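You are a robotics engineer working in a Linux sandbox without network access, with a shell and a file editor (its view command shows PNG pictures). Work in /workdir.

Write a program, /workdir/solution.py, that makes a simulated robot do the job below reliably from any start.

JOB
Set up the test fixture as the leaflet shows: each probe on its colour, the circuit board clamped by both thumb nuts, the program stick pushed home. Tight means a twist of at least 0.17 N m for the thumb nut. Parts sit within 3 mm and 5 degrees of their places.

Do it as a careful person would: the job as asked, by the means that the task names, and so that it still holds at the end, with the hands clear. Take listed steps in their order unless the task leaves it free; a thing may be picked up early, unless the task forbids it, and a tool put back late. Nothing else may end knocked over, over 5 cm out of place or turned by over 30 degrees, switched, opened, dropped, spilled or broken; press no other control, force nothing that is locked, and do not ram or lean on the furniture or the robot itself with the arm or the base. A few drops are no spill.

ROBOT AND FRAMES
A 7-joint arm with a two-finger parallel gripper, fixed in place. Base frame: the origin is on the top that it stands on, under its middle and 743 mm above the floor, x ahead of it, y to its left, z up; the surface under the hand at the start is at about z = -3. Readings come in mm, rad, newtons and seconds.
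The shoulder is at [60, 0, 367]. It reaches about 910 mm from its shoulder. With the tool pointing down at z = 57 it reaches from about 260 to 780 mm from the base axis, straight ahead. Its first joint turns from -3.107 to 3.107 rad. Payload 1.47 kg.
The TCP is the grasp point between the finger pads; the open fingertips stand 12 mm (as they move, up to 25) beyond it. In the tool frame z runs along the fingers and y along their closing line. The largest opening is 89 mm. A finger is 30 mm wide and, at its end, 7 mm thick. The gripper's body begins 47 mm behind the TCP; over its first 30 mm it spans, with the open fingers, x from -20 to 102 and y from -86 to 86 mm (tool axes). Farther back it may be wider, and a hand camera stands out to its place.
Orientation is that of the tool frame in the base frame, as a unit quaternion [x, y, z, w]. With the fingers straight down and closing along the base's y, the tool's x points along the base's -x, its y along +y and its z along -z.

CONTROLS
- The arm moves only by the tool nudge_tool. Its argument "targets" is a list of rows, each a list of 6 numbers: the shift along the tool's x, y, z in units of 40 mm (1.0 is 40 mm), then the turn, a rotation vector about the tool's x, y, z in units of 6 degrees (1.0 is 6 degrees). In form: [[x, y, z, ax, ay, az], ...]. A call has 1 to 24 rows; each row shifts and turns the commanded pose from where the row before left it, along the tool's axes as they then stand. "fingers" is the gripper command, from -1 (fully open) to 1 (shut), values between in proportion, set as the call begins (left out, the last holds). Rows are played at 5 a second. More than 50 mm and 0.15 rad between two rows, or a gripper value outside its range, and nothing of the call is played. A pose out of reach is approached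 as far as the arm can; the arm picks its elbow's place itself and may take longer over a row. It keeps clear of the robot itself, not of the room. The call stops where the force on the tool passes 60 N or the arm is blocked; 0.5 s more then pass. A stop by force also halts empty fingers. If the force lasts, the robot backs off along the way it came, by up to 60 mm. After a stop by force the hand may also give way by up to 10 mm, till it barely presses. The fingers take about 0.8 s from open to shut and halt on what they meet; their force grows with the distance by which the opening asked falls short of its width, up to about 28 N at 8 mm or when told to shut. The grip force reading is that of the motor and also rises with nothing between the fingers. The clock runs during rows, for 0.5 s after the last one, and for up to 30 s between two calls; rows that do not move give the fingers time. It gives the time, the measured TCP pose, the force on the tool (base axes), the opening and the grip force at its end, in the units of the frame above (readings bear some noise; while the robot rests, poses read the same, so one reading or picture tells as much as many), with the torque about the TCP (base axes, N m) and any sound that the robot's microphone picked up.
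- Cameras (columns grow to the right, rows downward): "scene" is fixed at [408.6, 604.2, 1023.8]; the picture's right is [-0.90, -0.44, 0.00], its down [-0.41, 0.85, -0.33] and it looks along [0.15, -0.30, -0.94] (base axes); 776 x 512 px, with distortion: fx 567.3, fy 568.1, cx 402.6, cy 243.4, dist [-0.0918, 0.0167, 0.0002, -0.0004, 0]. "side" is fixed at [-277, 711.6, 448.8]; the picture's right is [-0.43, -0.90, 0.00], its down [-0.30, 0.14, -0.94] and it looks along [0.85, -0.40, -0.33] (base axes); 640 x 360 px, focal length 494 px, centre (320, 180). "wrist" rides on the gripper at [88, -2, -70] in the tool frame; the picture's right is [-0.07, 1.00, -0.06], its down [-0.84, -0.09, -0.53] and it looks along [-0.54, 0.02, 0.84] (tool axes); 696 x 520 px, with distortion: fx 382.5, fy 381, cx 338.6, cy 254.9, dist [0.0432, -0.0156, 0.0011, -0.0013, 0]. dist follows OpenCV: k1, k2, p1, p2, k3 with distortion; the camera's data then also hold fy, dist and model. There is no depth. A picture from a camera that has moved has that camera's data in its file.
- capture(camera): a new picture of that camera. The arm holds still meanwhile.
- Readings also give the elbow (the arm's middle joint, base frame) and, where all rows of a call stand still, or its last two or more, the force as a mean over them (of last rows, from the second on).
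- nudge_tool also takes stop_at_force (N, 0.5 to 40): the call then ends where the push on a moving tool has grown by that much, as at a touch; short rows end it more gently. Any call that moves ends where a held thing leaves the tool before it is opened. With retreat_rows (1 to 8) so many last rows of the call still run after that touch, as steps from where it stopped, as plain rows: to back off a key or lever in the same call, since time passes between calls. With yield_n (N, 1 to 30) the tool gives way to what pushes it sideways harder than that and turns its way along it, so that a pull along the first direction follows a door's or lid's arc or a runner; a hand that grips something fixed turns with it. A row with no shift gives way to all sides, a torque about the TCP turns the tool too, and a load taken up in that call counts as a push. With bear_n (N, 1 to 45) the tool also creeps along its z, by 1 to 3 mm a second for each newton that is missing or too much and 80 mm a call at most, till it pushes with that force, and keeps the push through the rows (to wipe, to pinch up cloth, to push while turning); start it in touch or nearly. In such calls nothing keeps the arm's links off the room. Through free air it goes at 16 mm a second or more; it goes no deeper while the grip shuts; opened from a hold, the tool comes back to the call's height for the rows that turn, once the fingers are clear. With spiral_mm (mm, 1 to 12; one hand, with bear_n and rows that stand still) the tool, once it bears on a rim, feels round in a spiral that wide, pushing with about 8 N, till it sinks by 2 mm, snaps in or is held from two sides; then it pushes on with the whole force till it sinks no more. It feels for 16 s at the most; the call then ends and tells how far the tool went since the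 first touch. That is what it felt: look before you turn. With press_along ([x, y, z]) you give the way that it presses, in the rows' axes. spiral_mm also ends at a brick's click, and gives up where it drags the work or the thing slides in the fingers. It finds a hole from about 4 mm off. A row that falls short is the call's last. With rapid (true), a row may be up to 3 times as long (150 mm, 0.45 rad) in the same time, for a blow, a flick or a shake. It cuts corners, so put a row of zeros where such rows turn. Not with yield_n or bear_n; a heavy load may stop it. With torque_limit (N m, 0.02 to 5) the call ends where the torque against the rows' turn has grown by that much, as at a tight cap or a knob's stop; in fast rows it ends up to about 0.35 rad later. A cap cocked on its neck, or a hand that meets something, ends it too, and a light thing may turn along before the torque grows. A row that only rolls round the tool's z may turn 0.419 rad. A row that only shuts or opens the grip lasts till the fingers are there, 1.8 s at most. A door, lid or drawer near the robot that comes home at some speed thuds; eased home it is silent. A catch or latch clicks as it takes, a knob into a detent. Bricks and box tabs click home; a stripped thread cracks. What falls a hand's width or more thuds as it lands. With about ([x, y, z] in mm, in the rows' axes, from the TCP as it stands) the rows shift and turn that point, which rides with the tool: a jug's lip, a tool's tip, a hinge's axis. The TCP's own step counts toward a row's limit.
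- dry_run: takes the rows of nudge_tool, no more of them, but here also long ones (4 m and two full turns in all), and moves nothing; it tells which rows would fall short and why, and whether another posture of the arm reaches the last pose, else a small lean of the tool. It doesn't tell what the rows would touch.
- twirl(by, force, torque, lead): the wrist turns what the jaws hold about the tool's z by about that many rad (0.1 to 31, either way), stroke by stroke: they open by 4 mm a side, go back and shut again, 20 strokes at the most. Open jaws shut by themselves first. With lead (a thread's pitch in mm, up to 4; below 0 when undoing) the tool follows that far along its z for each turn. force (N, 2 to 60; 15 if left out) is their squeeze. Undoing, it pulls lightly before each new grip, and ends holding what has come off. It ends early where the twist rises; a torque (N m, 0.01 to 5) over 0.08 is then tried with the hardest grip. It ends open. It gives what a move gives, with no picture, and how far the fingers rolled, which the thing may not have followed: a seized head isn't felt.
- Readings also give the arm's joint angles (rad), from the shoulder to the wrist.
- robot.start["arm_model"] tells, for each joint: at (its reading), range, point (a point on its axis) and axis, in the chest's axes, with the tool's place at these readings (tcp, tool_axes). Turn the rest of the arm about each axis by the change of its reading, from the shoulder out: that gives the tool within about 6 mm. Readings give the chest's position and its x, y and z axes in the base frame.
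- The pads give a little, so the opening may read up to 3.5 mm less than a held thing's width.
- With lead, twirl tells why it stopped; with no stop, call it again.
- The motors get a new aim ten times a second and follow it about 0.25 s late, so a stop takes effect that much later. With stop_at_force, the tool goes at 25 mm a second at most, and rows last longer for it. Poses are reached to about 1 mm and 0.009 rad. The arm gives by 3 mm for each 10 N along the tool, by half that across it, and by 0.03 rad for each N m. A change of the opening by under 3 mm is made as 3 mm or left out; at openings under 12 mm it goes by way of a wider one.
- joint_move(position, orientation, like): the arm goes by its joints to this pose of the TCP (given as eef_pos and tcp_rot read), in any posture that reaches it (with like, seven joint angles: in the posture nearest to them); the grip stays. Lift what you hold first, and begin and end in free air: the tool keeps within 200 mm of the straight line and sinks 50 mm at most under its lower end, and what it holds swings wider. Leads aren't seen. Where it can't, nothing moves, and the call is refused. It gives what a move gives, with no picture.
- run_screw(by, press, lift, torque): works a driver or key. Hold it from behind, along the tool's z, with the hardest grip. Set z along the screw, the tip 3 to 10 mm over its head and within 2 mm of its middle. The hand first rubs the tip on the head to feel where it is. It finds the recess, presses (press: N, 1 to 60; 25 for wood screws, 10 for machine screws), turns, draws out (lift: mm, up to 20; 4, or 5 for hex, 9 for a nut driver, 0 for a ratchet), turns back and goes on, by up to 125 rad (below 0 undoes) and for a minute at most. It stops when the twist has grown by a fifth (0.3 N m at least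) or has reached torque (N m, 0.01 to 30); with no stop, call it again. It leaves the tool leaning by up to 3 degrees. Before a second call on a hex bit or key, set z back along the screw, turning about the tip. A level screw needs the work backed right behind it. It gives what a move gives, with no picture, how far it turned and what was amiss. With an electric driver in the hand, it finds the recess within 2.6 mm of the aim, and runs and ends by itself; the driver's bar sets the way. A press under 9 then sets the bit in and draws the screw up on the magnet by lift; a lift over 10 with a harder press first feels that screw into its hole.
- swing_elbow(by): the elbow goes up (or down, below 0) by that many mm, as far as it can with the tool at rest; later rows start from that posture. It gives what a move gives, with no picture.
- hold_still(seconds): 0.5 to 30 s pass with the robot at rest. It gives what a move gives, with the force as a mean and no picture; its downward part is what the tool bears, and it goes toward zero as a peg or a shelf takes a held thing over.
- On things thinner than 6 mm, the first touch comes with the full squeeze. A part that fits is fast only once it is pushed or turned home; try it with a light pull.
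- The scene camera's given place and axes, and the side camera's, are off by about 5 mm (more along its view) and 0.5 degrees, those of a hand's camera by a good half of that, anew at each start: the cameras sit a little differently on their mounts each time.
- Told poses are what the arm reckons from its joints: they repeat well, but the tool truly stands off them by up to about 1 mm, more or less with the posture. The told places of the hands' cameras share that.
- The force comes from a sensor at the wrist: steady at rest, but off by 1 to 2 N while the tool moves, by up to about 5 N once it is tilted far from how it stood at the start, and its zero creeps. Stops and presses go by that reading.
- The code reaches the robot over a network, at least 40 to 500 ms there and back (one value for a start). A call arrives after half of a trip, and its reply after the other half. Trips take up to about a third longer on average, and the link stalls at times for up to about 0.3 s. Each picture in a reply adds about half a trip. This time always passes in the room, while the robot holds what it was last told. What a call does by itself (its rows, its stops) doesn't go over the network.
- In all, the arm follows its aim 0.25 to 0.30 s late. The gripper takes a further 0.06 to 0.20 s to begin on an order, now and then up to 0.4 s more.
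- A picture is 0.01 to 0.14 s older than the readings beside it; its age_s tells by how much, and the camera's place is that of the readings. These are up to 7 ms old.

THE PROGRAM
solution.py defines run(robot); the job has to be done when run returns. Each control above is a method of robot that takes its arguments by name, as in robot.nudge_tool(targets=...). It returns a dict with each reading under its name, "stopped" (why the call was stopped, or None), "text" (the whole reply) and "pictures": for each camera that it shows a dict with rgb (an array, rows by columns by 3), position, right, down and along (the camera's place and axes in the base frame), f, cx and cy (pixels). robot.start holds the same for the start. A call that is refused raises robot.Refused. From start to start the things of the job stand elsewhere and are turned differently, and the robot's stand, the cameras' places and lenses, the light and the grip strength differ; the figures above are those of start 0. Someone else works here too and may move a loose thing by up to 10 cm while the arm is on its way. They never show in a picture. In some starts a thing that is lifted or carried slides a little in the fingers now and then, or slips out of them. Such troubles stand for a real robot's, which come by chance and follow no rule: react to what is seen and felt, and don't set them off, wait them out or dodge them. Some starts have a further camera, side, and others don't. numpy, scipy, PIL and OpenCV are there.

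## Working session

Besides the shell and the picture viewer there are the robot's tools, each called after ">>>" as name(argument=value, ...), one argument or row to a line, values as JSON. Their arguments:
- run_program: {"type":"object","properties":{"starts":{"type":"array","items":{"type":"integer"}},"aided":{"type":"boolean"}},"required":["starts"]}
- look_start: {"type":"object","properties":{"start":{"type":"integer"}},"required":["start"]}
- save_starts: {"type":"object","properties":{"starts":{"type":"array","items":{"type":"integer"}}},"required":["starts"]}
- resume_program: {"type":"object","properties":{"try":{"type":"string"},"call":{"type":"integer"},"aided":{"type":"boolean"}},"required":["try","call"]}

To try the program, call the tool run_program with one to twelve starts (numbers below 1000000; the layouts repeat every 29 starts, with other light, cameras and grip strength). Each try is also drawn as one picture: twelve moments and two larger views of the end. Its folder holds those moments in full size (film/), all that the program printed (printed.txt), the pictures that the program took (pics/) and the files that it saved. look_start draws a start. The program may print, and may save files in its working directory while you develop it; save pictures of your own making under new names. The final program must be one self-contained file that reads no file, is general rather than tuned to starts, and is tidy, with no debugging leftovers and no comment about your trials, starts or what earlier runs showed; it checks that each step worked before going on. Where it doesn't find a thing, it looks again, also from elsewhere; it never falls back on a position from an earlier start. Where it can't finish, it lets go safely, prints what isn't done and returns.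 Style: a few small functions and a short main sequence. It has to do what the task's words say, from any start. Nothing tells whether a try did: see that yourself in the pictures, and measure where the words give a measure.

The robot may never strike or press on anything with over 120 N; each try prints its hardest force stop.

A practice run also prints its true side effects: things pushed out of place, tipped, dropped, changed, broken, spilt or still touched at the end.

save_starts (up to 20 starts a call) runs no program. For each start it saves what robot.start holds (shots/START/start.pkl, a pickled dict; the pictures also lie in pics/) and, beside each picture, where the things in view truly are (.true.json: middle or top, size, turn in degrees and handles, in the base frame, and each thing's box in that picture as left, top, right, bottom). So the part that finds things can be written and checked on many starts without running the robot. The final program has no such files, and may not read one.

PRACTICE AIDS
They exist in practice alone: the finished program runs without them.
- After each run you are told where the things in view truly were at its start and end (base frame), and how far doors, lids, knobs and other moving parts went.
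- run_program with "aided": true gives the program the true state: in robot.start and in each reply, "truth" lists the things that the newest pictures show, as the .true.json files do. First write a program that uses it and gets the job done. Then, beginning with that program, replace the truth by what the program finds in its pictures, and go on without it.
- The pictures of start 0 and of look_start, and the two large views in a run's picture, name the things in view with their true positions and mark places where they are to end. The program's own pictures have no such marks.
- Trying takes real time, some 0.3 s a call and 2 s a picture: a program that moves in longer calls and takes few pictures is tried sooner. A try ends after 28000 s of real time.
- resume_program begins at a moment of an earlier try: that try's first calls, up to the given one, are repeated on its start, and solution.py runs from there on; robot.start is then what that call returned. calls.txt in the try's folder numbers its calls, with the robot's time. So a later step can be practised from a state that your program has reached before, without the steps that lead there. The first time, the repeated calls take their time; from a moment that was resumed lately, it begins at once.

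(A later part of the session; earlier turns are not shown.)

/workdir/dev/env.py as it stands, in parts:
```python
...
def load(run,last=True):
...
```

View /workdir/runs/044_start1053/film.png

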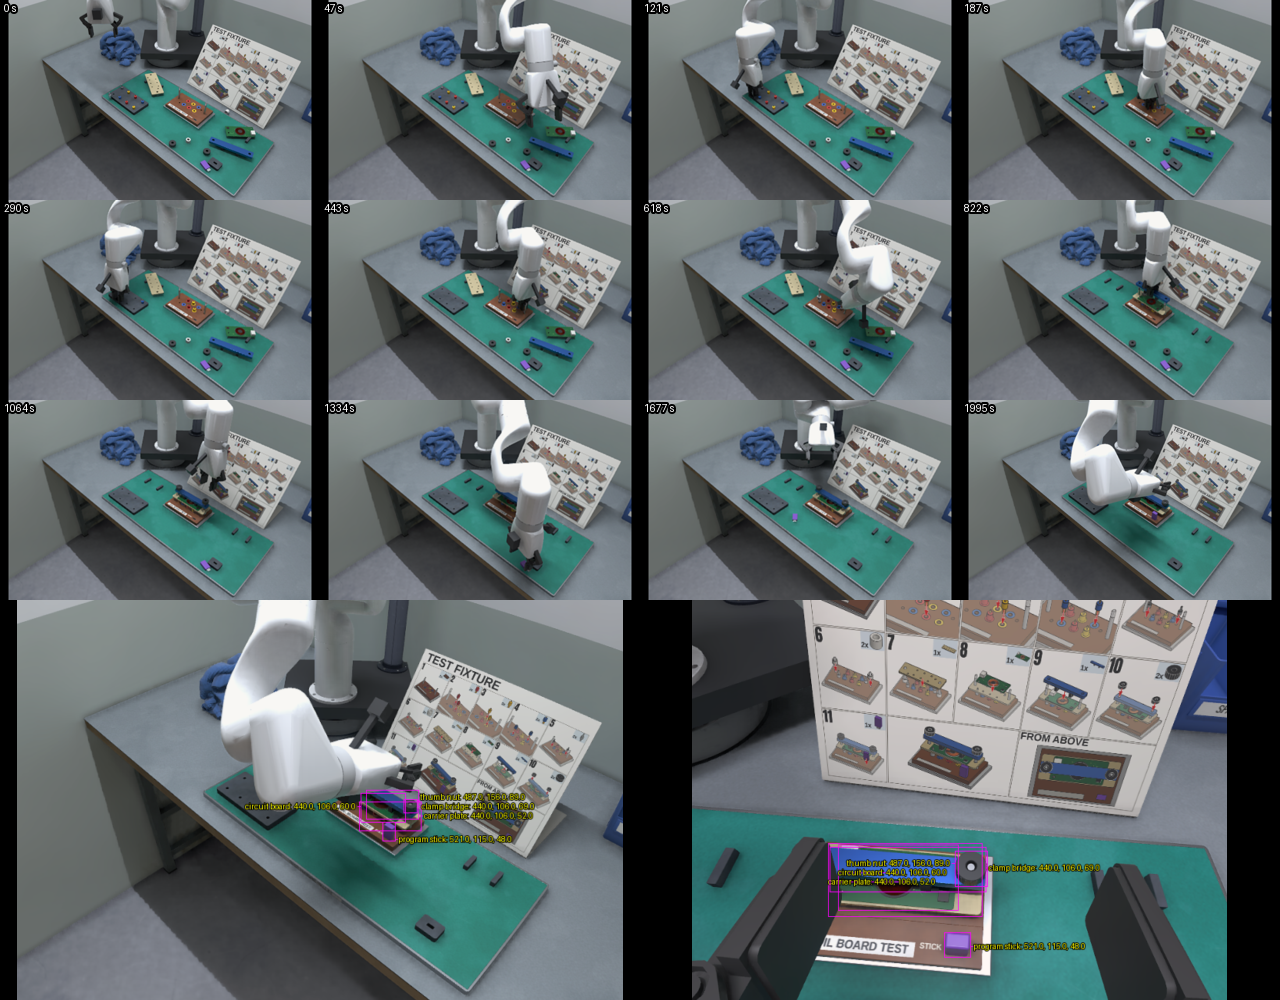

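```bash
cd /workdir && cat src/45_plan.py
```

```text
# ---------------------------------------------------------------- keeping clear

@lru_cache(maxsize=None)
def hand_points(*widths):
    """Points on the hand in the tool's frame, with its fingers at each of the openings."""
    span = 122 + 0.67 * max(widths)
    housing = [Solid(rectangle(60, 110), -100, -45), Solid(rectangle(38, span), -70, -37),
               Solid(rectangle(42, 48, 90), -90, -45), Solid(rectangle(60, 48, 55), -105, -75),
               Solid(rectangle(32, 60, -48), -128, -72), Solid(circle(52), -300, -100)]
    fingers = [solid.skin(4 if solid.high > 12 else 6) for width in widths for solid in finger_solids(width)]
    body = [solid.skin(7 if solid.high > -60 else 9 if solid.low > -200 else 16) for solid in housing]
    return np.vstack(fingers + body)


@lru_cache(maxsize=None)
def tip_corners(width):
    return np.vstack([solid.corners for solid in finger_solids(width)[:2]])


class Terrain:
    """The heights of everything on the bench, widened by several margins."""
    PENALTIES = {-2: np.inf, 0: 20, 1: 4, 3: 1.5, 8: 0.7}

    def __init__(self, frame, bodies, shunned):
        self.chart, self.shunned = Chart(frame, (-700, -500), (700, 500)), shunned
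        self.to_cells = inv(frame @ pose([*self.chart.low, 0]))
        self.layers = {0: self.chart.heights(bodies)}

    def layer(self, margin):
        if margin not in self.layers:
            disc = cv2.getStructuringElement(cv2.MORPH_ELLIPSE * (margin < 20), (2 * abs(margin) + 1,) * 2)
            self.layers[margin] = (cv2.dilate if margin > 0 else cv2.erode)(self.layers[0], disc)
        return self.layers[margin]

    def depth(self, tools, points, *margins):
        """How far points carried by each tool pose would have to rise to be clear, for each margin."""
        local = carry(np.float32(self.to_cells @ tools), np.float32(points))
        cells = np.rint(local[..., :2])
        depths = [(sample(self.layer(margin), cells) - local[..., 2]).max(-1) for margin in margins]
        return depths[0] if len(margins) == 1 else np.array(depths)

    def cost(self, tools, points, limit=np.inf):
        """How awkward each pose of the tool is, for the arm and for the things near it."""
        costs = strain(tools)
        for tool in self.shunned:
            apart = tools - tool
            costs += 5 * (norm(apart[:, :2, 3], axis=1) < 15) * (norm(apart[:, :3, :3], axis=(1, 2)) < 0.6)
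        usable = costs < limit
        if usable.any():
            touching = self.depth(tools[usable], points, *self.PENALTIES).T > -0.3
            costs[usable] += np.where(touching, list(self.PENALTIES.values()), 0).sum(1)
        return np.where(costs < limit, costs, np.inf)

    def above(self, tool, points, room=12):
        """The pose raised into free air."""
        return shifted(tool, max(self.depth(tool, points, 8) + room, 0) * UP)


def carried_points(arm):
    """Points on the hand and on what it holds, in the tool's frame."""
    load = [carry(arm.held, solid.skin(6)) for solid in arm.load.shape.solids] if arm.load else []
    return np.vstack([hand_points(round(arm.width))] + load)


def eased(arm, tool):
    """A pose and its posture (or None), moved away from the base if the elbow cannot fold so far."""
    outward = (tool[:3, 3] - SHOULDER) * [1, 1, 0]
    for shift in range(0, 130, 12):
        at = shifted(tool, shift * unit(outward))
        joints = arm.chain.solve(at)
        if joints[3] < FOLDED if joints is not None else norm(outward) + shift > 400:
            break
    return at, joints


def route(arm, terrain, start, end):
    """Poses and postures that lead from one pose in free air to another, as low as is safe, or None."""
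    points, goal = carried_points(arm), (end, arm.chain.solve(end))
    short = norm(eased(arm, end)[0] - end)
    for extra in (0, 15, 30, 50, 80, 120, 180, 260) if short < 40 and goal[1] is not None else ():
        floor = min(start[2, 3], end[2, 3]) + extra
        first, last = (shifted(tool, max(floor - tool[2, 3], 0) * UP) for tool in (start, end))
        stops = [first] * bool(floor > start[2, 3]) + stations(first, last) + [end] * bool(floor > end[2, 3])
        way = [eased(arm, stop) for stop in stops] + [goal] * bool(short)
        postures = [arm.joints] + [joints for _, joints in way]
        if all(joints is not None for joints in postures):
            tools, links = arm.chain.forward(np.vstack([np.linspace(a, b, 3 + int(50 * abs(b - a).max()))
                                                        for a, b in zip(postures, postures[1:])]))
            tools = np.vstack([tools] + [line(a, b, 10) for (a, _), (b, _) in zip([(start, None)] + way, way)])
            forearm = np.linspace(links[:, 3], links[:, 5], 8) - 55 * UP
            if terrain.depth(tools, points, 5).max() < -6 and terrain.depth(pose(), forearm, 55).max() < 0:
                return way
    return None


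def travel(arm, terrain, target):
    """Rises into free air and goes to a pose, or to free air over it: by the joints or else straight."""
    points = carried_points(arm)
    twisted = abs(arm.joints[2]) > 0.5      # the hand then dips as the elbow comes back from the side
    start = terrain.above(arm.aim, points, 70 if twisted else 12)
    if start[2, 3] > arm.aim[2, 3] + 3:
        arm.go(start, 12)
    way = route(arm, terrain, arm.tool, terrain.above(target, points))
    if not way or any(arm.swing(stop, joints) and arm.go(stop, 20, stop_at_force=15) for stop, joints in way):
        terrain.shunned.append(target)
        raise Blocked("there is no clear way for the arm")


def approach(arm, target):
    """Goes the last stretch straight and by feel, then trims what is left of the error."""
    if arm.go(target, 5, stop_at_force=7):
        note("met", (arm.tool - target)[:3, 3], arm.force, np.array(arm.reply["moment"]) * 100, str(arm.reply["stopped"])[:40], arm.joints)
        raise Setback("the hand met something on its way down")
    for _ in range(3):
        error = (target - arm.tool)[:3, 3]
        if norm(error * [1, 1, 0.5]) > 0.45:
            arm.go(shifted(arm.aim, 0.7 * error))


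# ---------------------------------------------------------------- choosing a grip

GAPS = [(16, 0), (7, 1.5)]      # how much wider than a part the jaws may open, and the cost of that


Grip = namedtuple("Grip", "cost tool width group")      # the tool in a part's frame; a group's grips are much alike


def handle_grips(kind, number, handle):
    """The grips that hold a part well enough by one of its handles."""
    corners = np.vstack([kind.shape.solids[index].corners for index in handle.solids]) @ handle.turn[:3, :3]
    middle, (length, width, height) = (corners.min(0) + corners.max(0)) / 2, np.ptp(corners, axis=0).round(1)
    frame = handle.turn @ pose(middle * [1, 1, 0])
    half, tip = 0 if kind.symmetry > 2 else length / 2, fingertip(width)
    face = np.array(list(itertools.product(np.linspace(-half, half, 1 + int(half)), [0],
                                           middle[2] + np.linspace(-height, height, 12) / 2)))
    choices = np.array(list(itertools.product(
        (0, 180)[:1 + (kind.symmetry == 1)], range(-180, 180, 5), range(len(handle.lows)), range(-44, 45))))
    side, tilt, rank, ahead = choices.T
    tools = twist(np.outer(side, np.eye(6)[5])) @ twist(np.outer(-tilt, np.eye(6)[4])) @ hand(tip * UP, 0)
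    tools[:, 0, 3] += ahead
    tools[:, 2, 3] += np.take(handle.lows, rank) + 15 * abs(np.sin(np.radians(tilt)))
    hold = np.array([np.clip(np.minimum(15 - abs(on_pad[:, 0]), tip - on_pad[:, 2]) / 4, 0, 1).mean()
                     for on_pad in (carry(back, face) for back in inv(tools))])
    hold /= hold[tilt == 0].max()
    off_centre = carry(inv(tools), middle * UP)[:, 0] / max(16, half / 2.5)
    costs = handle.cost + 2.5 * np.log(np.clip(hold, 0.05, 1)) ** 2 + abs(tilt) / 25 + rank + off_centre ** 2
    usable = (hold > 0.07) & (carry(inv(frame @ tools), kind.shape.corners)[..., 2].min(1) > -30)
    points = carry(inv(frame), kind.shape.points)
    beside = points[abs(abs(points[:, 1]) - width / 2 - 13) < 12]      # where the part itself may be in a finger's way
    return [Grip(costs[k], frame @ tools[k], width, (number, *choices[k] // [1, 1, 1, 4]))
            for k in np.flatnonzero(usable) if (abs(carry(inv(tools[k]), beside)[:, ::2]) > [16, tip + 1]).any(1).all()]


@lru_cache(maxsize=None)
def grips(kind):
    """All grips for a kind of part, best first."""
    return sorted((grip for pair in enumerate(kind.handles) for grip in handle_grips(kind, *pair)),
                  key=lambda grip: grip.cost)


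def workable(tools):
    """Which poses have the jaws about level and the hand no flatter than its housing allows."""
    tilt = np.degrees(np.arctan2(tools[..., 2, 0], -tools[..., 2, 2]))
    return (abs(tools[..., 2, 1]) < 0.5) & (tilt > -47) & (tilt < 77)


@dataclass
class Plan:
    """A way to take a part and put it down."""
    cost: float
    part: object
    grip: np.ndarray        # the tool in the part's frame
    width: float
    opening: float
    goal: np.ndarray        # the part's pose when it is put down
    final: bool             # or else the part is only put aside


def placings(tools, terrain, width, drop):
    """The cost of letting a part go at each pose of the tool, and how far short of it that must be."""
    releasing = hand_points(round(width), round(width) + GAPS[-1][0])
    shorts = np.clip(terrain.depth(tools, releasing, 0) + 1, 0, drop)
    return 0.8 * shorts + terrain.cost(shifted(tools, shorts[:, None] * UP), releasing), shorts


def plans(part, goals, terrain, final):
    """The better ways to take a part and put it at one of the goals."""
    kind, found, seen, limit = part.kind, [], set(), 80
    starts, ends = part.place @ kind.turns, np.reshape([goal @ kind.turns for goal in goals], (-1, 4, 4))
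    for cost, tool, width, group in grips(kind)[:1 if final and kind is NUT else None]:
        if group in seen or cost > limit - 2:
            continue
        firsts, lasts = (places[workable(places @ tool)] for places in (starts, ends))
        if len(firsts) and len(lasts):
            firsts = firsts[terrain.depth(firsts @ tool, tip_corners(width), -2) < -1.2]
        if len(firsts) and len(lasts):
            seen.add(group)
            taking = np.array([terrain.cost(firsts @ tool, hand_points(width, width + gap), limit - cost) + extra
                               for gap, extra in GAPS])
            if cost + taking.min() < limit:
                putting = cost + placings(lasts @ tool, terrain, width, kind.drop)[0]
                end, taking = putting.argmin(), taking + putting.min()
                limit = min(limit, taking.min() + 1.5)
                found += [Plan(taking[gap, k], part, inv(part.place) @ firsts[k] @ tool, width, width + GAPS[gap][0],
                               lasts[end] @ inv(firsts[k]) @ part.place, final)
                          for gap, k in np.argwhere(taking < limit)]
    return found


def reachable(arm, plan):
    """Whether the arm has postures for both ends of a plan and for the way between them."""
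    first, last = plan.part.place @ plan.grip, plan.goal @ plan.grip
    way = stations(shifted(first, 70 * UP), shifted(last, 70 * UP))
    return all(arm.chain.solve(tool) is not None for tool in [first, shifted(first, 50 * UP), *way, last])


def overhung(part, others):
    """Whether one of the other parts reaches over a part, so that lifting it would upset that one."""
    points = carry(part.place, np.vstack([solid.skin(3) for solid in part.kind.shape.solids])) + 2.5 * UP
    return any(solid.hides(carry(inv(other.place), points), carry(inv(other.place), 1e6 * UP), 1).any()
               for other in others if other is not part for solid in other.kind.shape.solids)


def best_plan(arm, bench, parts, goals, final=False, without=()):
    """The cheapest way to put one of the parts at one of the goals that the arm can reach, or None."""
    options = []
    for part in parts:
        risk = 20 * overhung(part, set(bench.loose) - set(without))
        options += [replace(plan, cost=plan.cost + risk)
                    for plan in plans(part, goals, bench.terrain(part, *without), final)]
    return next((plan for plan in sorted(options, key=lambda plan: plan.cost)[:40] if reachable(arm, plan)), None)
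```

```bash
cd /workdir; awk '$2>1250' runs/044_start1053/calls.txt | awk '{printf "%s:%s:%s ", $1,int($2),substr($4,1,3)} END{print ""}' | cut -c1-5000; ls runs/044_start1053/pics | tail -100 | grep png | tr '\n' ' '
```

```text
802:1261:twi 803:1263:nud 804:1264:joi 805:1266:joi 806:1267:hol 807:1267:cap 808:1269:nud 809:1270:nud 810:1283:twi 811:1285:nud 812:1286:joi 813:1287:joi 814:1288:hol 815:1288:cap 816:1290:nud 817:1290:nud 818:1292:nud 819:1293:nud 820:1293:nud 821:1294:nud 822:1306:twi 823:1307:nud 824:1308:joi 825:1328:nud 826:1330:joi 827:1332:joi 828:1333:hol 829:1333:cap 830:1335:joi 831:1336:hol 832:1336:cap 833:1338:nud 834:1340:nud 835:1341:nud 836:1342:nud 837:1342:nud 838:1343:nud 839:1345:nud 840:1347:nud 841:1348:nud 842:1349:joi 843:1350:joi 844:1352:hol 845:1352:cap 846:1354:nud 847:1355:nud 848:1357:nud 849:1359:joi 850:1360:joi 851:1362:joi 852:1363:joi 853:1365:joi 854:1366:joi 855:1367:joi 856:1371:nud 857:1374:nud 858:1376:nud 859:1377:nud 860:1408:nud 861:1410:nud 862:1420:hol 863:1420:cap 864:1432:hol 865:1432:cap 866:1442:hol 867:1443:cap 868:1454:hol 869:1454:cap 870:1464:hol 871:1464:cap 872:1475:hol 873:1475:cap 874:1492:hol 875:1492:cap 876:1506:hol 877:1506:cap 878:1517:hol 879:1517:cap 880:1528:hol 881:1529:cap 882:1540:hol 883:1540:cap 884:1551:hol 885:1551:cap 886:1563:hol 887:1563:cap 888:1577:hol 889:1577:cap 890:1598:hol 891:1598:cap 892:1614:hol 893:1614:cap 894:1645:nud 895:1676:nud 896:1678:nud 897:1679:joi 898:1681:joi 899:1683:joi 900:1684:joi 901:1685:joi 902:1687:joi 903:1688:hol 904:1688:cap 905:1690:joi 906:1691:hol 907:1691:cap 908:1692:joi 909:1693:hol 910:1693:cap 911:1696:joi 912:1697:hol 913:1697:cap 914:1699:joi 915:1700:hol 916:1700:cap 917:1701:joi 918:1702:hol 919:1703:cap 920:1705:joi 921:1710:nud 922:1711:hol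 923:1711:cap 924:1713:joi 925:1715:joi 926:1716:hol 927:1716:cap 928:1718:joi 929:1719:hol 930:1719:cap 931:1721:joi 932:1722:hol 933:1722:cap 934:1724:joi 935:1725:hol 936:1725:cap 937:1727:joi 938:1728:hol 939:1728:cap 940:1730:joi 941:1732:hol 942:1732:cap 943:1733:joi 944:1734:hol 945:1734:cap 946:1736:joi 947:1737:hol 948:1737:cap 949:1739:joi 950:1741:joi 951:1742:hol 952:1742:cap 953:1774:nud 954:1775:joi 955:1776:joi 956:1777:hol 957:1777:cap 958:1779:joi 959:1780:hol 960:1780:cap 961:1782:nud 962:1784:nud 963:1784:nud 964:1785:nud 965:1786:nud 966:1787:nud 967:1788:nud 968:1788:nud 969:1790:nud 970:1791:nud 971:1793:joi 972:1795:joi 973:1797:joi 974:1798:joi 975:1800:joi 976:1800:joi 977:1802:hol 978:1802:cap 979:1804:nud 980:1806:nud 981:1808:nud 982:1809:nud 983:1811:joi 984:1814:joi 985:1815:joi 986:1816:hol 987:1817:cap 988:1818:joi 989:1819:hol 990:1819:cap 991:1820:nud 992:1822:nud 993:1823:nud 994:1823:nud 995:1824:nud 996:1825:nud 997:1826:nud 998:1827:nud 999:1827:nud 1000:1829:nud 1001:1830:nud 1002:1832:joi 1003:1833:nud 1004:1834:nud 1005:1835:nud 1006:1837:joi 1007:1839:joi 1008:1840:hol 1009:1840:cap 1010:1842:joi 1011:1843:hol 1012:1843:cap 1013:1844:joi 1014:1846:hol 1015:1846:cap 1016:1848:joi 1017:1849:hol 1018:1849:cap 1019:1851:joi 1020:1852:hol 1021:1852:cap 1022:1854:joi 1023:1856:joi 1024:1857:joi 1025:1859:hol 1026:1859:cap 1027:1860:joi 1028:1861:joi 1029:1863:joi 1030:1865:joi 1031:1867:joi 1032:1871:nud 1033:1878:nud 1034:1881:nud 1035:1884:nud 1036:1885:hol 1037:1885:cap 1038:1887:joi 1039:1889:joi 1040:1891:joi 1041:1892:hol 1042:1892:cap 1043:1894:joi 1044:1895:hol 1045:1895:cap 1046:1897:joi 1047:1898:hol 1048:1898:cap 1049:1899:joi 1050:1901:hol 1051:1901:cap 1052:1903:joi 1053:1904:hol 1054:1904:cap 1055:1906:joi 1056:1907:hol 1057:1907:cap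 1058:1909:joi 1059:1910:hol 1060:1910:cap 1061:1912:joi 1062:1918:nud 1063:1919:hol 1064:1919:cap 1065:1921:joi 1066:1922:joi 1067:1924:hol 1068:1924:cap 1069:1937:nud 1070:1938:joi 1071:1940:joi 1072:1941:hol 1073:1941:cap 1074:1942:joi 1075:1943:hol 1076:1943:cap 1077:1945:nud 1078:1946:nud 1079:1947:nud 1080:1948:nud 1081:1949:nud 1082:1949:nud 1083:1951:nud 1084:1952:nud 1085:1953:joi 1086:1955:joi 1087:1957:joi 1088:1959:joi 1089:1960:joi 1090:1962:joi 1091:1963:joi 1092:1964:joi 1093:1965:hol 1094:1965:cap 1095:1967:joi 1096:1968:hol 1097:1968:cap 1098:1970:nud 1099:1971:nud 1100:1972:nud 1101:1973:nud 1102:1974:nud 1103:1974:nud 1104:1975:nud 1105:1976:nud 1106:1977:nud 1107:1977:nud 1108:1978:nud 1109:1979:nud 1110:1980:nud 1111:1981:nud 1112:1981:nud 1113:1982:nud 1114:1985:nud 1115:1986:nud 1116:1987:joi 1117:1988:hol 1118:1989:cap 1119:1990:joi 1120:1991:hol 1121:1991:cap 1122:1995:nud 
710_wrist.png 716_wrist.png 719_wrist.png 726_wrist.png 729_wrist.png 746_wrist.png 757_wrist.png 768_wrist.png 771_wrist.png 776_wrist.png 779_wrist.png 787_wrist.png 790_wrist.png 811_wrist.png 825_wrist.png 835_wrist.png 838_wrist.png 842_wrist.png 852_wrist.png 864_wrist.png 872_wrist.png 887_wrist.png 890_wrist.png 903_wrist.png 924_wrist.png 926_wrist.png 928_wrist.png 930_wrist.png 932_wrist.png 934_wrist.png 937_wrist.png 939_wrist.png 941_wrist.png 943_wrist.png 945_wrist.png 947_wrist.png 949_wrist.png 952_wrist.png 954_wrist.png 956_wrist.png 968_wrist.png 971_wrist.png 974_wrist.png 977_wrist.png 980_wrist.png 983_wrist.png 988_wrist.png 992_wrist.png 995_wrist.png 998_wrist.png 
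```

```bash
cd /workdir && cat src/58_choose.py; cat dev/raw.py
```

```text
# ---------------------------------------------------------------- choosing the next move

def clearings(bench, *without):
    """The middles of the roomiest free patches of the mat within easy reach."""
    chart = bench.chart
    room = ndimage.distance_transform_edt(abs(chart.heights(bench.bodies(*without)) - MAT) < 2)
    reach = norm(chart.cells - carry(inv(chart.frame), SHOULDER)[:2], axis=2)
    merit = np.minimum(room, 35 + room / 4) - np.maximum(abs(reach - 440) - 70, 0) / 5
    for _ in range(3):
        cell = chart.cells[np.unravel_index(merit.argmax(), merit.shape)]
        merit[norm(chart.cells - cell, axis=2) < 70] = -np.inf
        yield carry(chart.frame, [*cell, MAT])


def free_slots(bench, kind):
    """The free poses of a part in the holes of the rack and the holder, or for the bridge on the rack's brink."""
    bores = [pose([*hole, RACK - MAT]) for hole in RACK_HOLES]
    brinks = [pose([x, y, RACK - MAT], 90 * bool(x)) for x, y in ((77, 0), (-77, 0), (0, -32), (0, 32))]
    slots = {HOLDER.shape: [pose(13 * UP, 90)] * (kind is STICK or kind in PEGS),
             PEG_RACK.shape: bores * (kind in PEGS) + brinks * (kind is BRIDGE)}
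    places = [place @ slot for shape, place in bench.furniture for slot in slots.get(shape, [])]
    return [place for place in places if all(norm((place - part.place)[:3, 3]) > 18 for part in bench.loose)]


def is_upright(part):
    return lean_of(part.place @ part.kind.turns).min() < 45


def resting_places(bench, part):
    """Poses in which a part can be left for a while."""
    kind = part.kind
    stands = bool(kind.shape.corners[:, 2].min() == 0)
    turns = [pose(heading=heading) for heading in range(0, 360 // kind.symmetry, 30)] * stands
    if not stands or not is_upright(part) and kind not in (PLATE, BOARD):
        side = pose(roll=90) if kind is BRIDGE else pose(tilt=90)
        turns += [pose(heading=turn) @ side for turn in range(0, 360 // (1 + kind.reversible), 30)]
    places = [shifted(resting(kind, turn), spot) for spot in clearings(bench, part) for turn in turns]
    skin = np.vstack([solid.skin(5) for solid in kind.shape.solids])
    depths = bench.terrain(part).depth(np.array(places), skin, 5)
    return [place for place, depth in zip(places, depths) if depth < 1] + free_slots(bench, kind)[:4]


def parking(arm, bench):
    """The best place at which to leave the held part, as it sits in the fingers."""
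    kind, terrain = arm.load, bench.terrain()
    for places in ([bench.vacated] * (kind not in PEGS), resting_places(bench, Part(kind, pose(tilt=90)))):
        tools = np.reshape([place @ kind.turns for place in places], (-1, 4, 4)) @ inv(arm.held)
        tools = tools[workable(tools)]
        costs = placings(tools, terrain, arm.grip, 5)[0] if len(tools) else []
        for index in np.argsort(costs)[:30]:
            if np.isfinite(costs[index]) and arm.chain.solve(tools[index]) is not None:
                return tools[index] @ arm.held
    raise Blocked(f"there is no room to put the {kind.name} down")


def detour(arm, bench, part, goals, final=True):
    """A plan that puts a part where it is easier to take to a goal, with the cost of both moves, or None."""
    terrain = bench.terrain(part)
    onward = [(min([plan.cost for plan in plans(Part(part.kind, place), goals, terrain, final)] + [np.inf]), place)
              for place in resting_places(bench, part) if final or lean_of(place) > 45]
    options = [replace(plan, cost=plan.cost + cost + 2)
               for cost, place in sorted(onward, key=lambda pair: pair[0])[:8]
               if np.isfinite(cost) and (plan := best_plan(arm, bench, [part], [place]))]
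    return min(options, key=lambda plan: plan.cost, default=None)


def righting(arm, bench, part, _):
    """A plan that stands a fallen part up, or lays it so that this can be done next, or None."""
    places = [place for place in resting_places(bench, part) if lean_of(place) < 45]
    if is_upright(part) or not places:
        return None
    plan = best_plan(arm, bench, [part], places) or detour(arm, bench, part, places, False)
    return plan and replace(plan, cost=plan.cost + 15)


def spacing(part, other):
    """The gap between two parts as seen from above."""
    first, second = (carry(each.place, each.kind.shape.body.skin(8))[:, :2] for each in (part, other))
    return norm(first - second[:, None], axis=2).min()


def clearing_away(arm, bench, part, goals):
    """A plan that moves a neighbour well out of a part's way, or None."""
    neighbours = sorted((other for other in bench.loose if other is not part), key=lambda other: spacing(part, other))
    for other in neighbours[:2]:
        freed = best_plan(arm, bench, [part], goals, True, [other])
        places = [place for place in resting_places(bench, other) if spacing(part, Part(other.kind, place)) > 25]
        if freed and (plan := best_plan(arm, bench, [other], places)):
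            return replace(plan, cost=plan.cost + freed.cost + 8)
    return None


def choose(arm, bench, kind, goal):
    """The best next move toward having a part of this kind at the goal."""
    parts = [part for part in bench.loose if part.kind is kind]
    options = [best_plan(arm, bench, parts, [goal], True)]
    for planner, bearable in ((detour, 11 + 4 * (kind is STICK)), (clearing_away, 20), (righting, 50)):
        if not any(plan and plan.cost < bearable for plan in options):
            options += [planner(arm, bench, part, [goal]) for part in parts]
    if not any(options):
        raise Lost(f"no {kind.name} was found that the hand can take")
    return min(filter(None, options), key=lambda plan: plan.cost)


import sys,cv2,numpy as np
run,k=sys.argv[1],float(sys.argv[2]); ims=[]
for n in sys.argv[3].split(','):
    im=cv2.resize(cv2.imread(f'/workdir/runs/{run}/pics/{int(n):03d}_wrist.png'),None,fx=k,fy=k,interpolation=cv2.INTER_AREA); im=(255*(im/255)**.75).astype('u1')
    cv2.putText(im,n,(3,14),0,.5,(0,255,255),2); ims.append(im)
c=max(1,1400//ims[0].shape[1])
while len(ims)%c: ims.append(0*ims[0])
cv2.imwrite('/workdir/tmp/a.png',np.vstack([np.hstack(ims[i:i+c]) for i in range(0,len(ims),c)]))
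```

```bash
cd /workdir && python - <<'E'
import json,glob,numpy as np,re
fs=sorted(glob.glob('runs/044_start1053/pics/*_wrist.json'),key=lambda f:int(re.findall(r'(\d+)_wrist',f)[0]))
print(json.load(open(fs[-1])).keys())
for f in fs:
    n=int(re.findall(r'(\d+)_wrist',f)[0])
    if n>=872:
        d=json.load(open(f)); print(n,np.round(d['position']).tolist(),np.round(d['along'],2).tolist(),np.round(d['right'],2).tolist())
E
ls runs/044_start1053/film; cat dev/hook.py
```

```text
dict_keys(['position', 'right', 'down', 'along', 'f', 'cx', 'cy', 'fy', 'dist', 'model', 'age_s'])
872 [474.0, 76.0, 196.0] [-0.56, -0.09, -0.82] [0.24, -0.97, -0.06]
887 [701.0, 187.0, 159.0] [0.29, -0.51, -0.81] [0.83, 0.55, -0.05]
890 [684.0, 215.0, 123.0] [0.29, -0.51, -0.81] [0.83, 0.55, -0.05]
903 [500.0, 44.0, 110.0] [-0.01, -0.57, -0.82] [1.0, 0.07, -0.05]
924 [395.0, 60.0, 340.0] [0.43, 0.01, -0.9] [0.08, -1.0, 0.02]
926 [395.0, 60.0, 340.0] [0.43, 0.01, -0.9] [0.08, -1.0, 0.02]
928 [395.0, 60.0, 340.0] [0.43, 0.01, -0.9] [0.08, -1.0, 0.02]
930 [395.0, 60.0, 340.0] [0.43, 0.01, -0.9] [0.08, -1.0, 0.02]
932 [395.0, 60.0, 340.0] [0.43, 0.01, -0.9] [0.08, -1.0, 0.02]
934 [395.0, 60.0, 340.0] [0.43, 0.01, -0.9] [0.08, -1.0, 0.02]
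937 [395.0, 60.0, 340.0] [0.43, 0.01, -0.9] [0.08, -1.0, 0.02]
939 [395.0, 60.0, 340.0] [0.43, 0.01, -0.9] [0.08, -1.0, 0.02]
941 [395.0, 60.0, 340.0] [0.43, 0.01, -0.9] [0.08, -1.0, 0.02]
943 [395.0, 60.0, 340.0] [0.43, 0.01, -0.9] [0.08, -1.0, 0.02]
945 [395.0, 60.0, 340.0] [0.43, 0.01, -0.9] [0.08, -1.0, 0.02]
947 [395.0, 60.0, 340.0] [0.43, 0.01, -0.9] [0.08, -1.0, 0.02]
949 [395.0, 60.0, 340.0] [0.43, 0.01, -0.9] [0.08, -1.0, 0.02]
952 [395.0, 60.0, 340.0] [0.43, 0.01, -0.9] [0.08, -1.0, 0.02]
954 [395.0, 60.0, 340.0] [0.43, 0.01, -0.9] [0.08, -1.0, 0.02]
956 [395.0, 60.0, 340.0] [0.43, 0.01, -0.9] [0.08, -1.0, 0.02]
968 [467.0, 194.0, 296.0] [-0.07, -0.02, -1.0] [0.51, -0.86, -0.02]
971 [598.0, 306.0, 295.0] [-0.08, -0.03, -1.0] [0.57, -0.82, -0.02]
974 [746.0, 200.0, 295.0] [-0.17, -0.04, -0.99] [0.36, -0.93, -0.02]
977 [642.0, 36.0, 296.0] [-0.14, 0.08, -0.99] [-0.35, -0.94, -0.03]
980 [515.0, -82.0, 293.0] [-0.25, 0.05, -0.97] [-0.1, -0.99, -0.03]
983 [397.0, -201.0, 295.0] [-0.14, 0.09, -0.99] [-0.43, -0.9, -0.02]
988 [258.0, -86.0, 295.0] [-0.07, -0.04, -1.0] [0.71, -0.71, -0.02]
992 [385.0, 94.0, 292.0] [-0.19, -0.17, -0.97] [0.74, -0.67, -0.03]
995 [525.0, 214.0, 293.0] [-0.16, -0.19, -0.97] [0.84, -0.54, -0.03]
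998 [654.0, 326.0, 293.0] [-0.15, -0.21, -0.97] [0.88, -0.47, -0.03]
1001 [852.0, 211.0, 289.0] [-0.33, -0.08, -0.94] [0.33, -0.94, -0.03]
1004 [686.0, 61.0, 293.0] [-0.22, -0.13, -0.97] [0.62, -0.78, -0.03]
1007 [575.0, -62.0, 293.0] [-0.24, -0.08, -0.97] [0.43, -0.9, -0.03]
1010 [450.0, -175.0, 293.0] [-0.25, -0.0, -0.97] [0.14, -0.99, -0.03]
1013 [387.0, -76.0, 294.0] [-0.24, -0.05, -0.97] [0.33, -0.94, -0.03]
1017 [411.0, 45.0, 293.0] [-0.23, 0.09, -0.97] [-0.25, -0.97, -0.03]
1023 [485.0, -44.0, 169.0] [-0.17, 0.01, -0.99] [0.08, -1.0, -0.03]
1026 [539.0, -38.0, 159.0] [-0.17, 0.01, -0.99] [0.08, -1.0, -0.03]
1044 [510.0, 26.0, 145.0] [0.14, -0.09, -0.99] [0.43, 0.9, -0.02]
1053 [637.0, -46.0, 125.0] [-0.75, 0.44, -0.5] [-0.47, -0.88, -0.08]
1056 [645.0, -44.0, 87.0] [-0.74, 0.44, -0.5] [-0.47, -0.88, -0.08]
1075 [411.0, 208.0, 293.0] [-0.14, -0.21, -0.97] [0.89, -0.46, -0.03]
1078 [539.0, 320.0, 292.0] [-0.13, -0.22, -0.97] [0.92, -0.4, -0.03]
1081 [668.0, 207.0, 293.0] [-0.18, -0.18, -0.97] [0.79, -0.61, -0.03]
1084 [572.0, 58.0, 293.0] [-0.21, -0.13, -0.97] [0.63, -0.78, -0.03]
1087 [462.0, -68.0, 293.0] [-0.24, -0.07, -0.97] [0.38, -0.92, -0.03]
1092 [338.0, -195.0, 296.0] [-0.03, 0.08, -1.0] [-0.87, -0.49, -0.02]
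1108 [227.0, -119.0, 295.0] [-0.08, -0.04, -1.0] [0.6, -0.8, -0.02]
1113 [385.0, 49.0, 288.0] [-0.32, 0.1, -0.94] [-0.19, -0.98, -0.04]
1116 [468.0, 194.0, 295.0] [-0.08, -0.03, -1.0] [0.51, -0.86, -0.02]
1119 [598.0, 306.0, 295.0] [-0.07, -0.03, -1.0] [0.57, -0.82, -0.02]
1122 [745.0, 200.0, 295.0] [-0.16, -0.04, -0.99] [0.36, -0.93, -0.02]
1125 [642.0, 37.0, 295.0] [-0.15, 0.08, -0.99] [-0.36, -0.93, -0.02]
1128 [514.0, -82.0, 293.0] [-0.25, 0.05, -0.97] [-0.09, -1.0, -0.03]
1131 [397.0, -201.0, 296.0] [-0.14, 0.09, -0.99] [-0.43, -0.9, -0.02]
1136 [258.0, -86.0, 296.0] [-0.07, -0.04, -1.0] [0.71, -0.7, -0.02]
1140 [385.0, 93.0, 293.0] [-0.19, -0.16, -0.97] [0.74, -0.67, -0.03]
1145 [628.0, -36.0, 136.0] [-0.71, 0.39, -0.58] [-0.44, -0.9, -0.06]
1148 [642.0, -38.0, 96.0] [-0.71, 0.39, -0.58] [-0.44, -0.89, -0.06]
1166 [554.0, 2.0, 167.0] [-0.43, 0.39, -0.82] [0.63, 0.78, 0.04]
1170 [556.0, 76.0, 185.0] [-0.43, 0.39, -0.82] [0.63, 0.78, 0.04]
1191 [545.0, -5.0, 166.0] [-0.42, 0.39, -0.82] [0.63, 0.78, 0.04]
1194 [556.0, 75.0, 186.0] [-0.42, 0.39, -0.82] [0.63, 0.78, 0.04]
00_0s.png
01_47s.png
02_121s.png
03_187s.png
04_290s.png
05_443s.png
06_618s.png
07_822s.png
08_1064s.png
09_1334s.png
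10_1677s.png
11_1995s.png

# ---- development hooks
import pickle as _pk, time as _tm
np.set_printoptions(precision=2,suppress=True,linewidth=200)
_LOG=[]
_vi=View.__init__
def _vinit(self,picture,correction=np.eye(4),mount=None,width=0.0,white=(1,1,1)):
    _vi(self,picture,correction,mount,width,white); self.n=len(_LOG)
    import sys; f=sys._getframe(1); names=[]
    while f and len(names)<4: names.append(f.f_code.co_name); f=f.f_back
    _LOG.append(dict(pic=picture,correction=correction,mount=mount,width=width,white=white,tag='<'.join(n for n in names[1:] if n[0] not in '<_')))
View.__init__=_vinit
_run=run
def run(robot):
    t=_tm.time(); c=_tm.process_time()
    class Tap:
        def __getattr__(s,k): return getattr(robot,k)
        def capture(s,**k):
            o=robot.capture(**k); o['pictures'][k['camera']]['truth']=o.get('truth'); return o
    try: _run(Tap())
    finally:
        _pk.dump(_LOG,open('shots.pkl','wb')); _pk.dump(_S,open('states.pkl','wb')); print('real',round(_tm.time()-t),'cpu',round(_tm.process_time()-c),'MB',__import__('resource').getrusage(0).ru_maxrss//1024)
_OUT=open('log.txt','w')
def note(*a):
    f=lambda x: '%.2f'%x if isinstance(x,(float,np.floating)) else '('+' '.join('%g'%(round(float(v),1)+0) for v in x)+')' if isinstance(x,np.ndarray) else str(x)
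    print(('\n[%d]'%len(_LOG) if a[0] in ('==','!!') else ' |'),*map(f,a),file=_OUT,flush=True,end='')
_KN={k.name:k for k in [*KIT,PEG_RACK,HOLDER]}
def _state(arm,b):
    return dict(F=b.fixture,frame=b.chart.frame,loose=[(p.kind.name,p.place) for p in b.loose],mounted=[(k.name,s) for k,s in b.mounted],furn=[p for _,p in b.furniture],leaf=b.leaflets,
        arm={k:getattr(arm,k) for k in ('aim','held','correction','white','mounts','mount')},load=arm.load and arm.load.name,clock=arm.reply['clock'],chain=arm.chain.__dict__)
def _restore(robot,d):
    b=Bench(d['frame'],1); b.fixture=d['F']; b.loose=[Part(_KN[n],p) for n,p in d['loose']]; b.mounted=[(_KN[n],p) for n,p in d['mounted']]
    b.furniture=list(zip([MAT_SLAB,RESTS,PEG_RACK.shape,HOLDER.shape],d['furn'] if 'clutter' not in d else [d['frame']@pose([0,-63,0])]*2+d['furn'][1:])); b.leaflets=d['leaf']
    arm=Arm.__new__(Arm); arm.robot=robot; arm.zero=np.zeros(3); arm.chain=Chain.__new__(Chain); arm.chain.__dict__=d['chain']; arm.__dict__.update(d['arm']); arm.load=_KN.get(d['load'])
    u=np.array([9,9,1.1,9,1.7,9,9]); arm.chain.limits=np.clip(arm.chain.limits,-u,u); arm.grip=0; arm.snapped=False
    if robot: arm.read(robot.start)
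    return arm,b
_S=[]
_persist=persist
def persist(arm,bench,*a):
    _S.append(_state(arm,bench)); return _persist(arm,bench,*a)
```

```bash
cd /workdir && sed -n 845,862p runs/044_start1053/calls.txt; sed -n '894,902p;920,921p;1028,1036p;1061,1062p' runs/044_start1053/calls.txt; cat > solution.py <<'E'
def run(robot):
    s=robot.start
    print({k:s.get(k) for k in ('clock','eef_pos','tcp_rot','joint angles','elbow','width','wrist_force','stopped')})
E
```

```text
845 1352.1 s capture
846 1354.9 s nudge_tool
847 1355.8 s nudge_tool
848 1357.6 s nudge_tool
849 1359.1 s joint_move
850 1360.7 s joint_move
851 1362.1 s joint_move
852 1363.6 s joint_move
853 1365.1 s joint_move
854 1366.5 s joint_move
855 1367.8 s joint_move
856 1371.6 s nudge_tool
857 1374.8 s nudge_tool
858 1376.3 s nudge_tool
859 1377.5 s nudge_tool
860 1408.7 s nudge_tool
861 1410.0 s nudge_tool
862 1420.7 s hold_still
894 1645.4 s nudge_tool
895 1676.6 s nudge_tool
896 1678.0 s nudge_tool
897 1679.8 s joint_move
898 1681.5 s joint_move
899 1683.0 s joint_move
900 1684.4 s joint_move
901 1685.8 s joint_move
902 1687.1 s joint_move
920 1705.5 s joint_move
921 1710.7 s nudge_tool
1028 1861.9 s joint_move
1029 1863.6 s joint_move
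1030 1865.2 s joint_move
1031 1867.5 s joint_move
1032 1871.1 s nudge_tool
1033 1878.0 s nudge_tool
1034 1881.7 s nudge_tool
1035 1884.5 s nudge_tool
1036 1885.5 s hold_still
1061 1912.9 s joint_move
1062 1918.1 s nudge_tool
```

>>> resume_program(
  try="044_start1053",
  call=854,
)

```text
start 1053: the program ran to its end; ended at 1367 s after 0 calls; force stops 0; side effects: none; picture: runs/045_start1053/film.png
truly, at the start (base frame, mm): red probe middle [393.0, -131.0, 29.0], turned -105.0 degrees; yellow probe middle [461.0, -131.0, 29.0], turned -12.0 degrees; blue probe middle [424.0, -97.0, 29.0], turned -125.0 degrees; blue probe middle [399.0, -199.0, 29.0], turned 58.0 degrees; red probe middle [430.0, -165.0, 29.0], turned -173.0 degrees; yellow probe middle [362.0, -165.0, 29.0], turned 48.0 degrees; locating pin middle [388.0, -244.0, 32.0], turned 13.0 degrees; locating pin middle [331.0, -199.0, 33.0], turned -121.0 degrees; spacer sleeve middle [619.0, 88.0, 18.0], turned -43.0 degrees; spacer sleeve middle [447.0, 265.0, 8.0], turned 48.0 degrees; carrier plate middle [283.0, -55.0, 26.0], turned 16.0 degrees; circuit board middle [575.0, 292.0, 30.0], turned -92.0 degrees; clamp bridge middle [660.0, 239.0, 24.0], turned -117.0 degrees; thumb nut middle [637.0, 29.0, 19.0], turned 143.0 degrees; thumb nut middle [671.0, 152.0, 19.0], turned -10.0 degrees; program stick middle [730.0, 143.0, 17.0], turned -60.0 degrees
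truly, at the end (base frame, mm): red probe middle [410.0, 96.0, 39.0], turned -56.0 degrees; yellow probe middle [470.0, 116.0, 39.0], turned 47.0 degrees; blue probe middle [432.0, 75.0, 39.0], turned -34.0 degrees; blue probe middle [448.0, 137.0, 39.0], turned 158.0 degrees; red probe middle [451.0, 95.0, 39.0], turned -136.0 degrees; yellow probe middle [429.0, 116.0, 39.0], turned 160.0 degrees; locating pin middle [465.0, 146.0, 43.0], turned 72.0 degrees; locating pin middle [421.0, 58.0, 43.0], turned -141.0 degrees; spacer sleeve middle [394.0, 56.0, 42.0], turned -44.0 degrees; spacer sleeve middle [487.0, 156.0, 42.0], turned 131.0 degrees; carrier plate middle [440.0, 106.0, 52.0], turned 47.0 degrees; circuit board middle [440.0, 106.0, 60.0], turned 47.0 degrees; clamp bridge middle [440.0, 106.0, 69.0], turned -133.0 degrees; thumb nut middle [394.0, 56.0, 89.0], turned -99.0 degrees; thumb nut middle [487.0, 156.0, 89.0], turned 41.0 degrees; program stick middle [505.0, -41.0, 17.0], turned -90.0 degrees
{'clock': 1366.5, 'eef_pos': [453.8, 89.3, 177.6], 'tcp_rot': [0.903, 0.108, 0.381, -0.167], 'joint angles': [-0.192, 0.314, 0.051, 2.911, -0.625, -0.915, 0.213], 'elbow': [197.8, -23.9, 629.9], 'width': 49.9, 'wrist_force': [-0.7, -0.1, 0.3], 'stopped': None}
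```

>>> resume_program(
  try="044_start1053",
  call=859,
)

```text
start 1053: the program ran to its end; ended at 1377 s after 0 calls; force stops 0; side effects: none; picture: runs/046_start1053/film.png
truly, at the start (base frame, mm): red probe middle [393.0, -131.0, 29.0], turned -105.0 degrees; yellow probe middle [461.0, -131.0, 29.0], turned -12.0 degrees; blue probe middle [424.0, -97.0, 29.0], turned -125.0 degrees; blue probe middle [399.0, -199.0, 29.0], turned 58.0 degrees; red probe middle [430.0, -165.0, 29.0], turned -173.0 degrees; yellow probe middle [362.0, -165.0, 29.0], turned 48.0 degrees; locating pin middle [388.0, -244.0, 32.0], turned 13.0 degrees; locating pin middle [331.0, -199.0, 33.0], turned -121.0 degrees; spacer sleeve middle [619.0, 88.0, 18.0], turned -43.0 degrees; spacer sleeve middle [447.0, 265.0, 8.0], turned 48.0 degrees; carrier plate middle [283.0, -55.0, 26.0], turned 16.0 degrees; circuit board middle [575.0, 292.0, 30.0], turned -92.0 degrees; clamp bridge middle [660.0, 239.0, 24.0], turned -117.0 degrees; thumb nut middle [637.0, 29.0, 19.0], turned 143.0 degrees; thumb nut middle [671.0, 152.0, 19.0], turned -10.0 degrees; program stick middle [730.0, 143.0, 17.0], turned -60.0 degrees
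truly, at the end (base frame, mm): locating pin middle [421.0, 58.0, 43.0], turned -141.0 degrees; spacer sleeve middle [394.0, 56.0, 42.0], turned -44.0 degrees; carrier plate middle [440.0, 106.0, 52.0], turned 47.0 degrees; circuit board middle [440.0, 106.0, 60.0], turned 47.0 degrees; clamp bridge middle [440.0, 106.0, 69.0], turned -133.0 degrees; thumb nut middle [394.0, 56.0, 89.0], turned -99.0 degrees; thumb nut middle [487.0, 156.0, 89.0], turned 41.0 degrees; program stick middle [505.0, -41.0, 17.0], turned -90.0 degrees; fixture base middle [450.0, 97.0, 53.0], turned 47.0 degrees; test fixture pallet middle [492.0, 66.0, 12.0], turned 48.0 degrees; test fixture leaflet middle [325.0, 320.0, 132.0], turned 45.0 degrees
{'clock': 1377.3, 'eef_pos': [406.2, 55.9, 175.7], 'tcp_rot': [0.867, -0.001, 0.498, 0.001], 'joint angles': [1.56, 1.196, -1.0, 3.103, 0.072, -1.356, 1.236], 'elbow': [106.8, 283.1, 447.9], 'width': 49.9, 'wrist_force': [-1.2, 0.2, 0.1], 'stopped': None}
```

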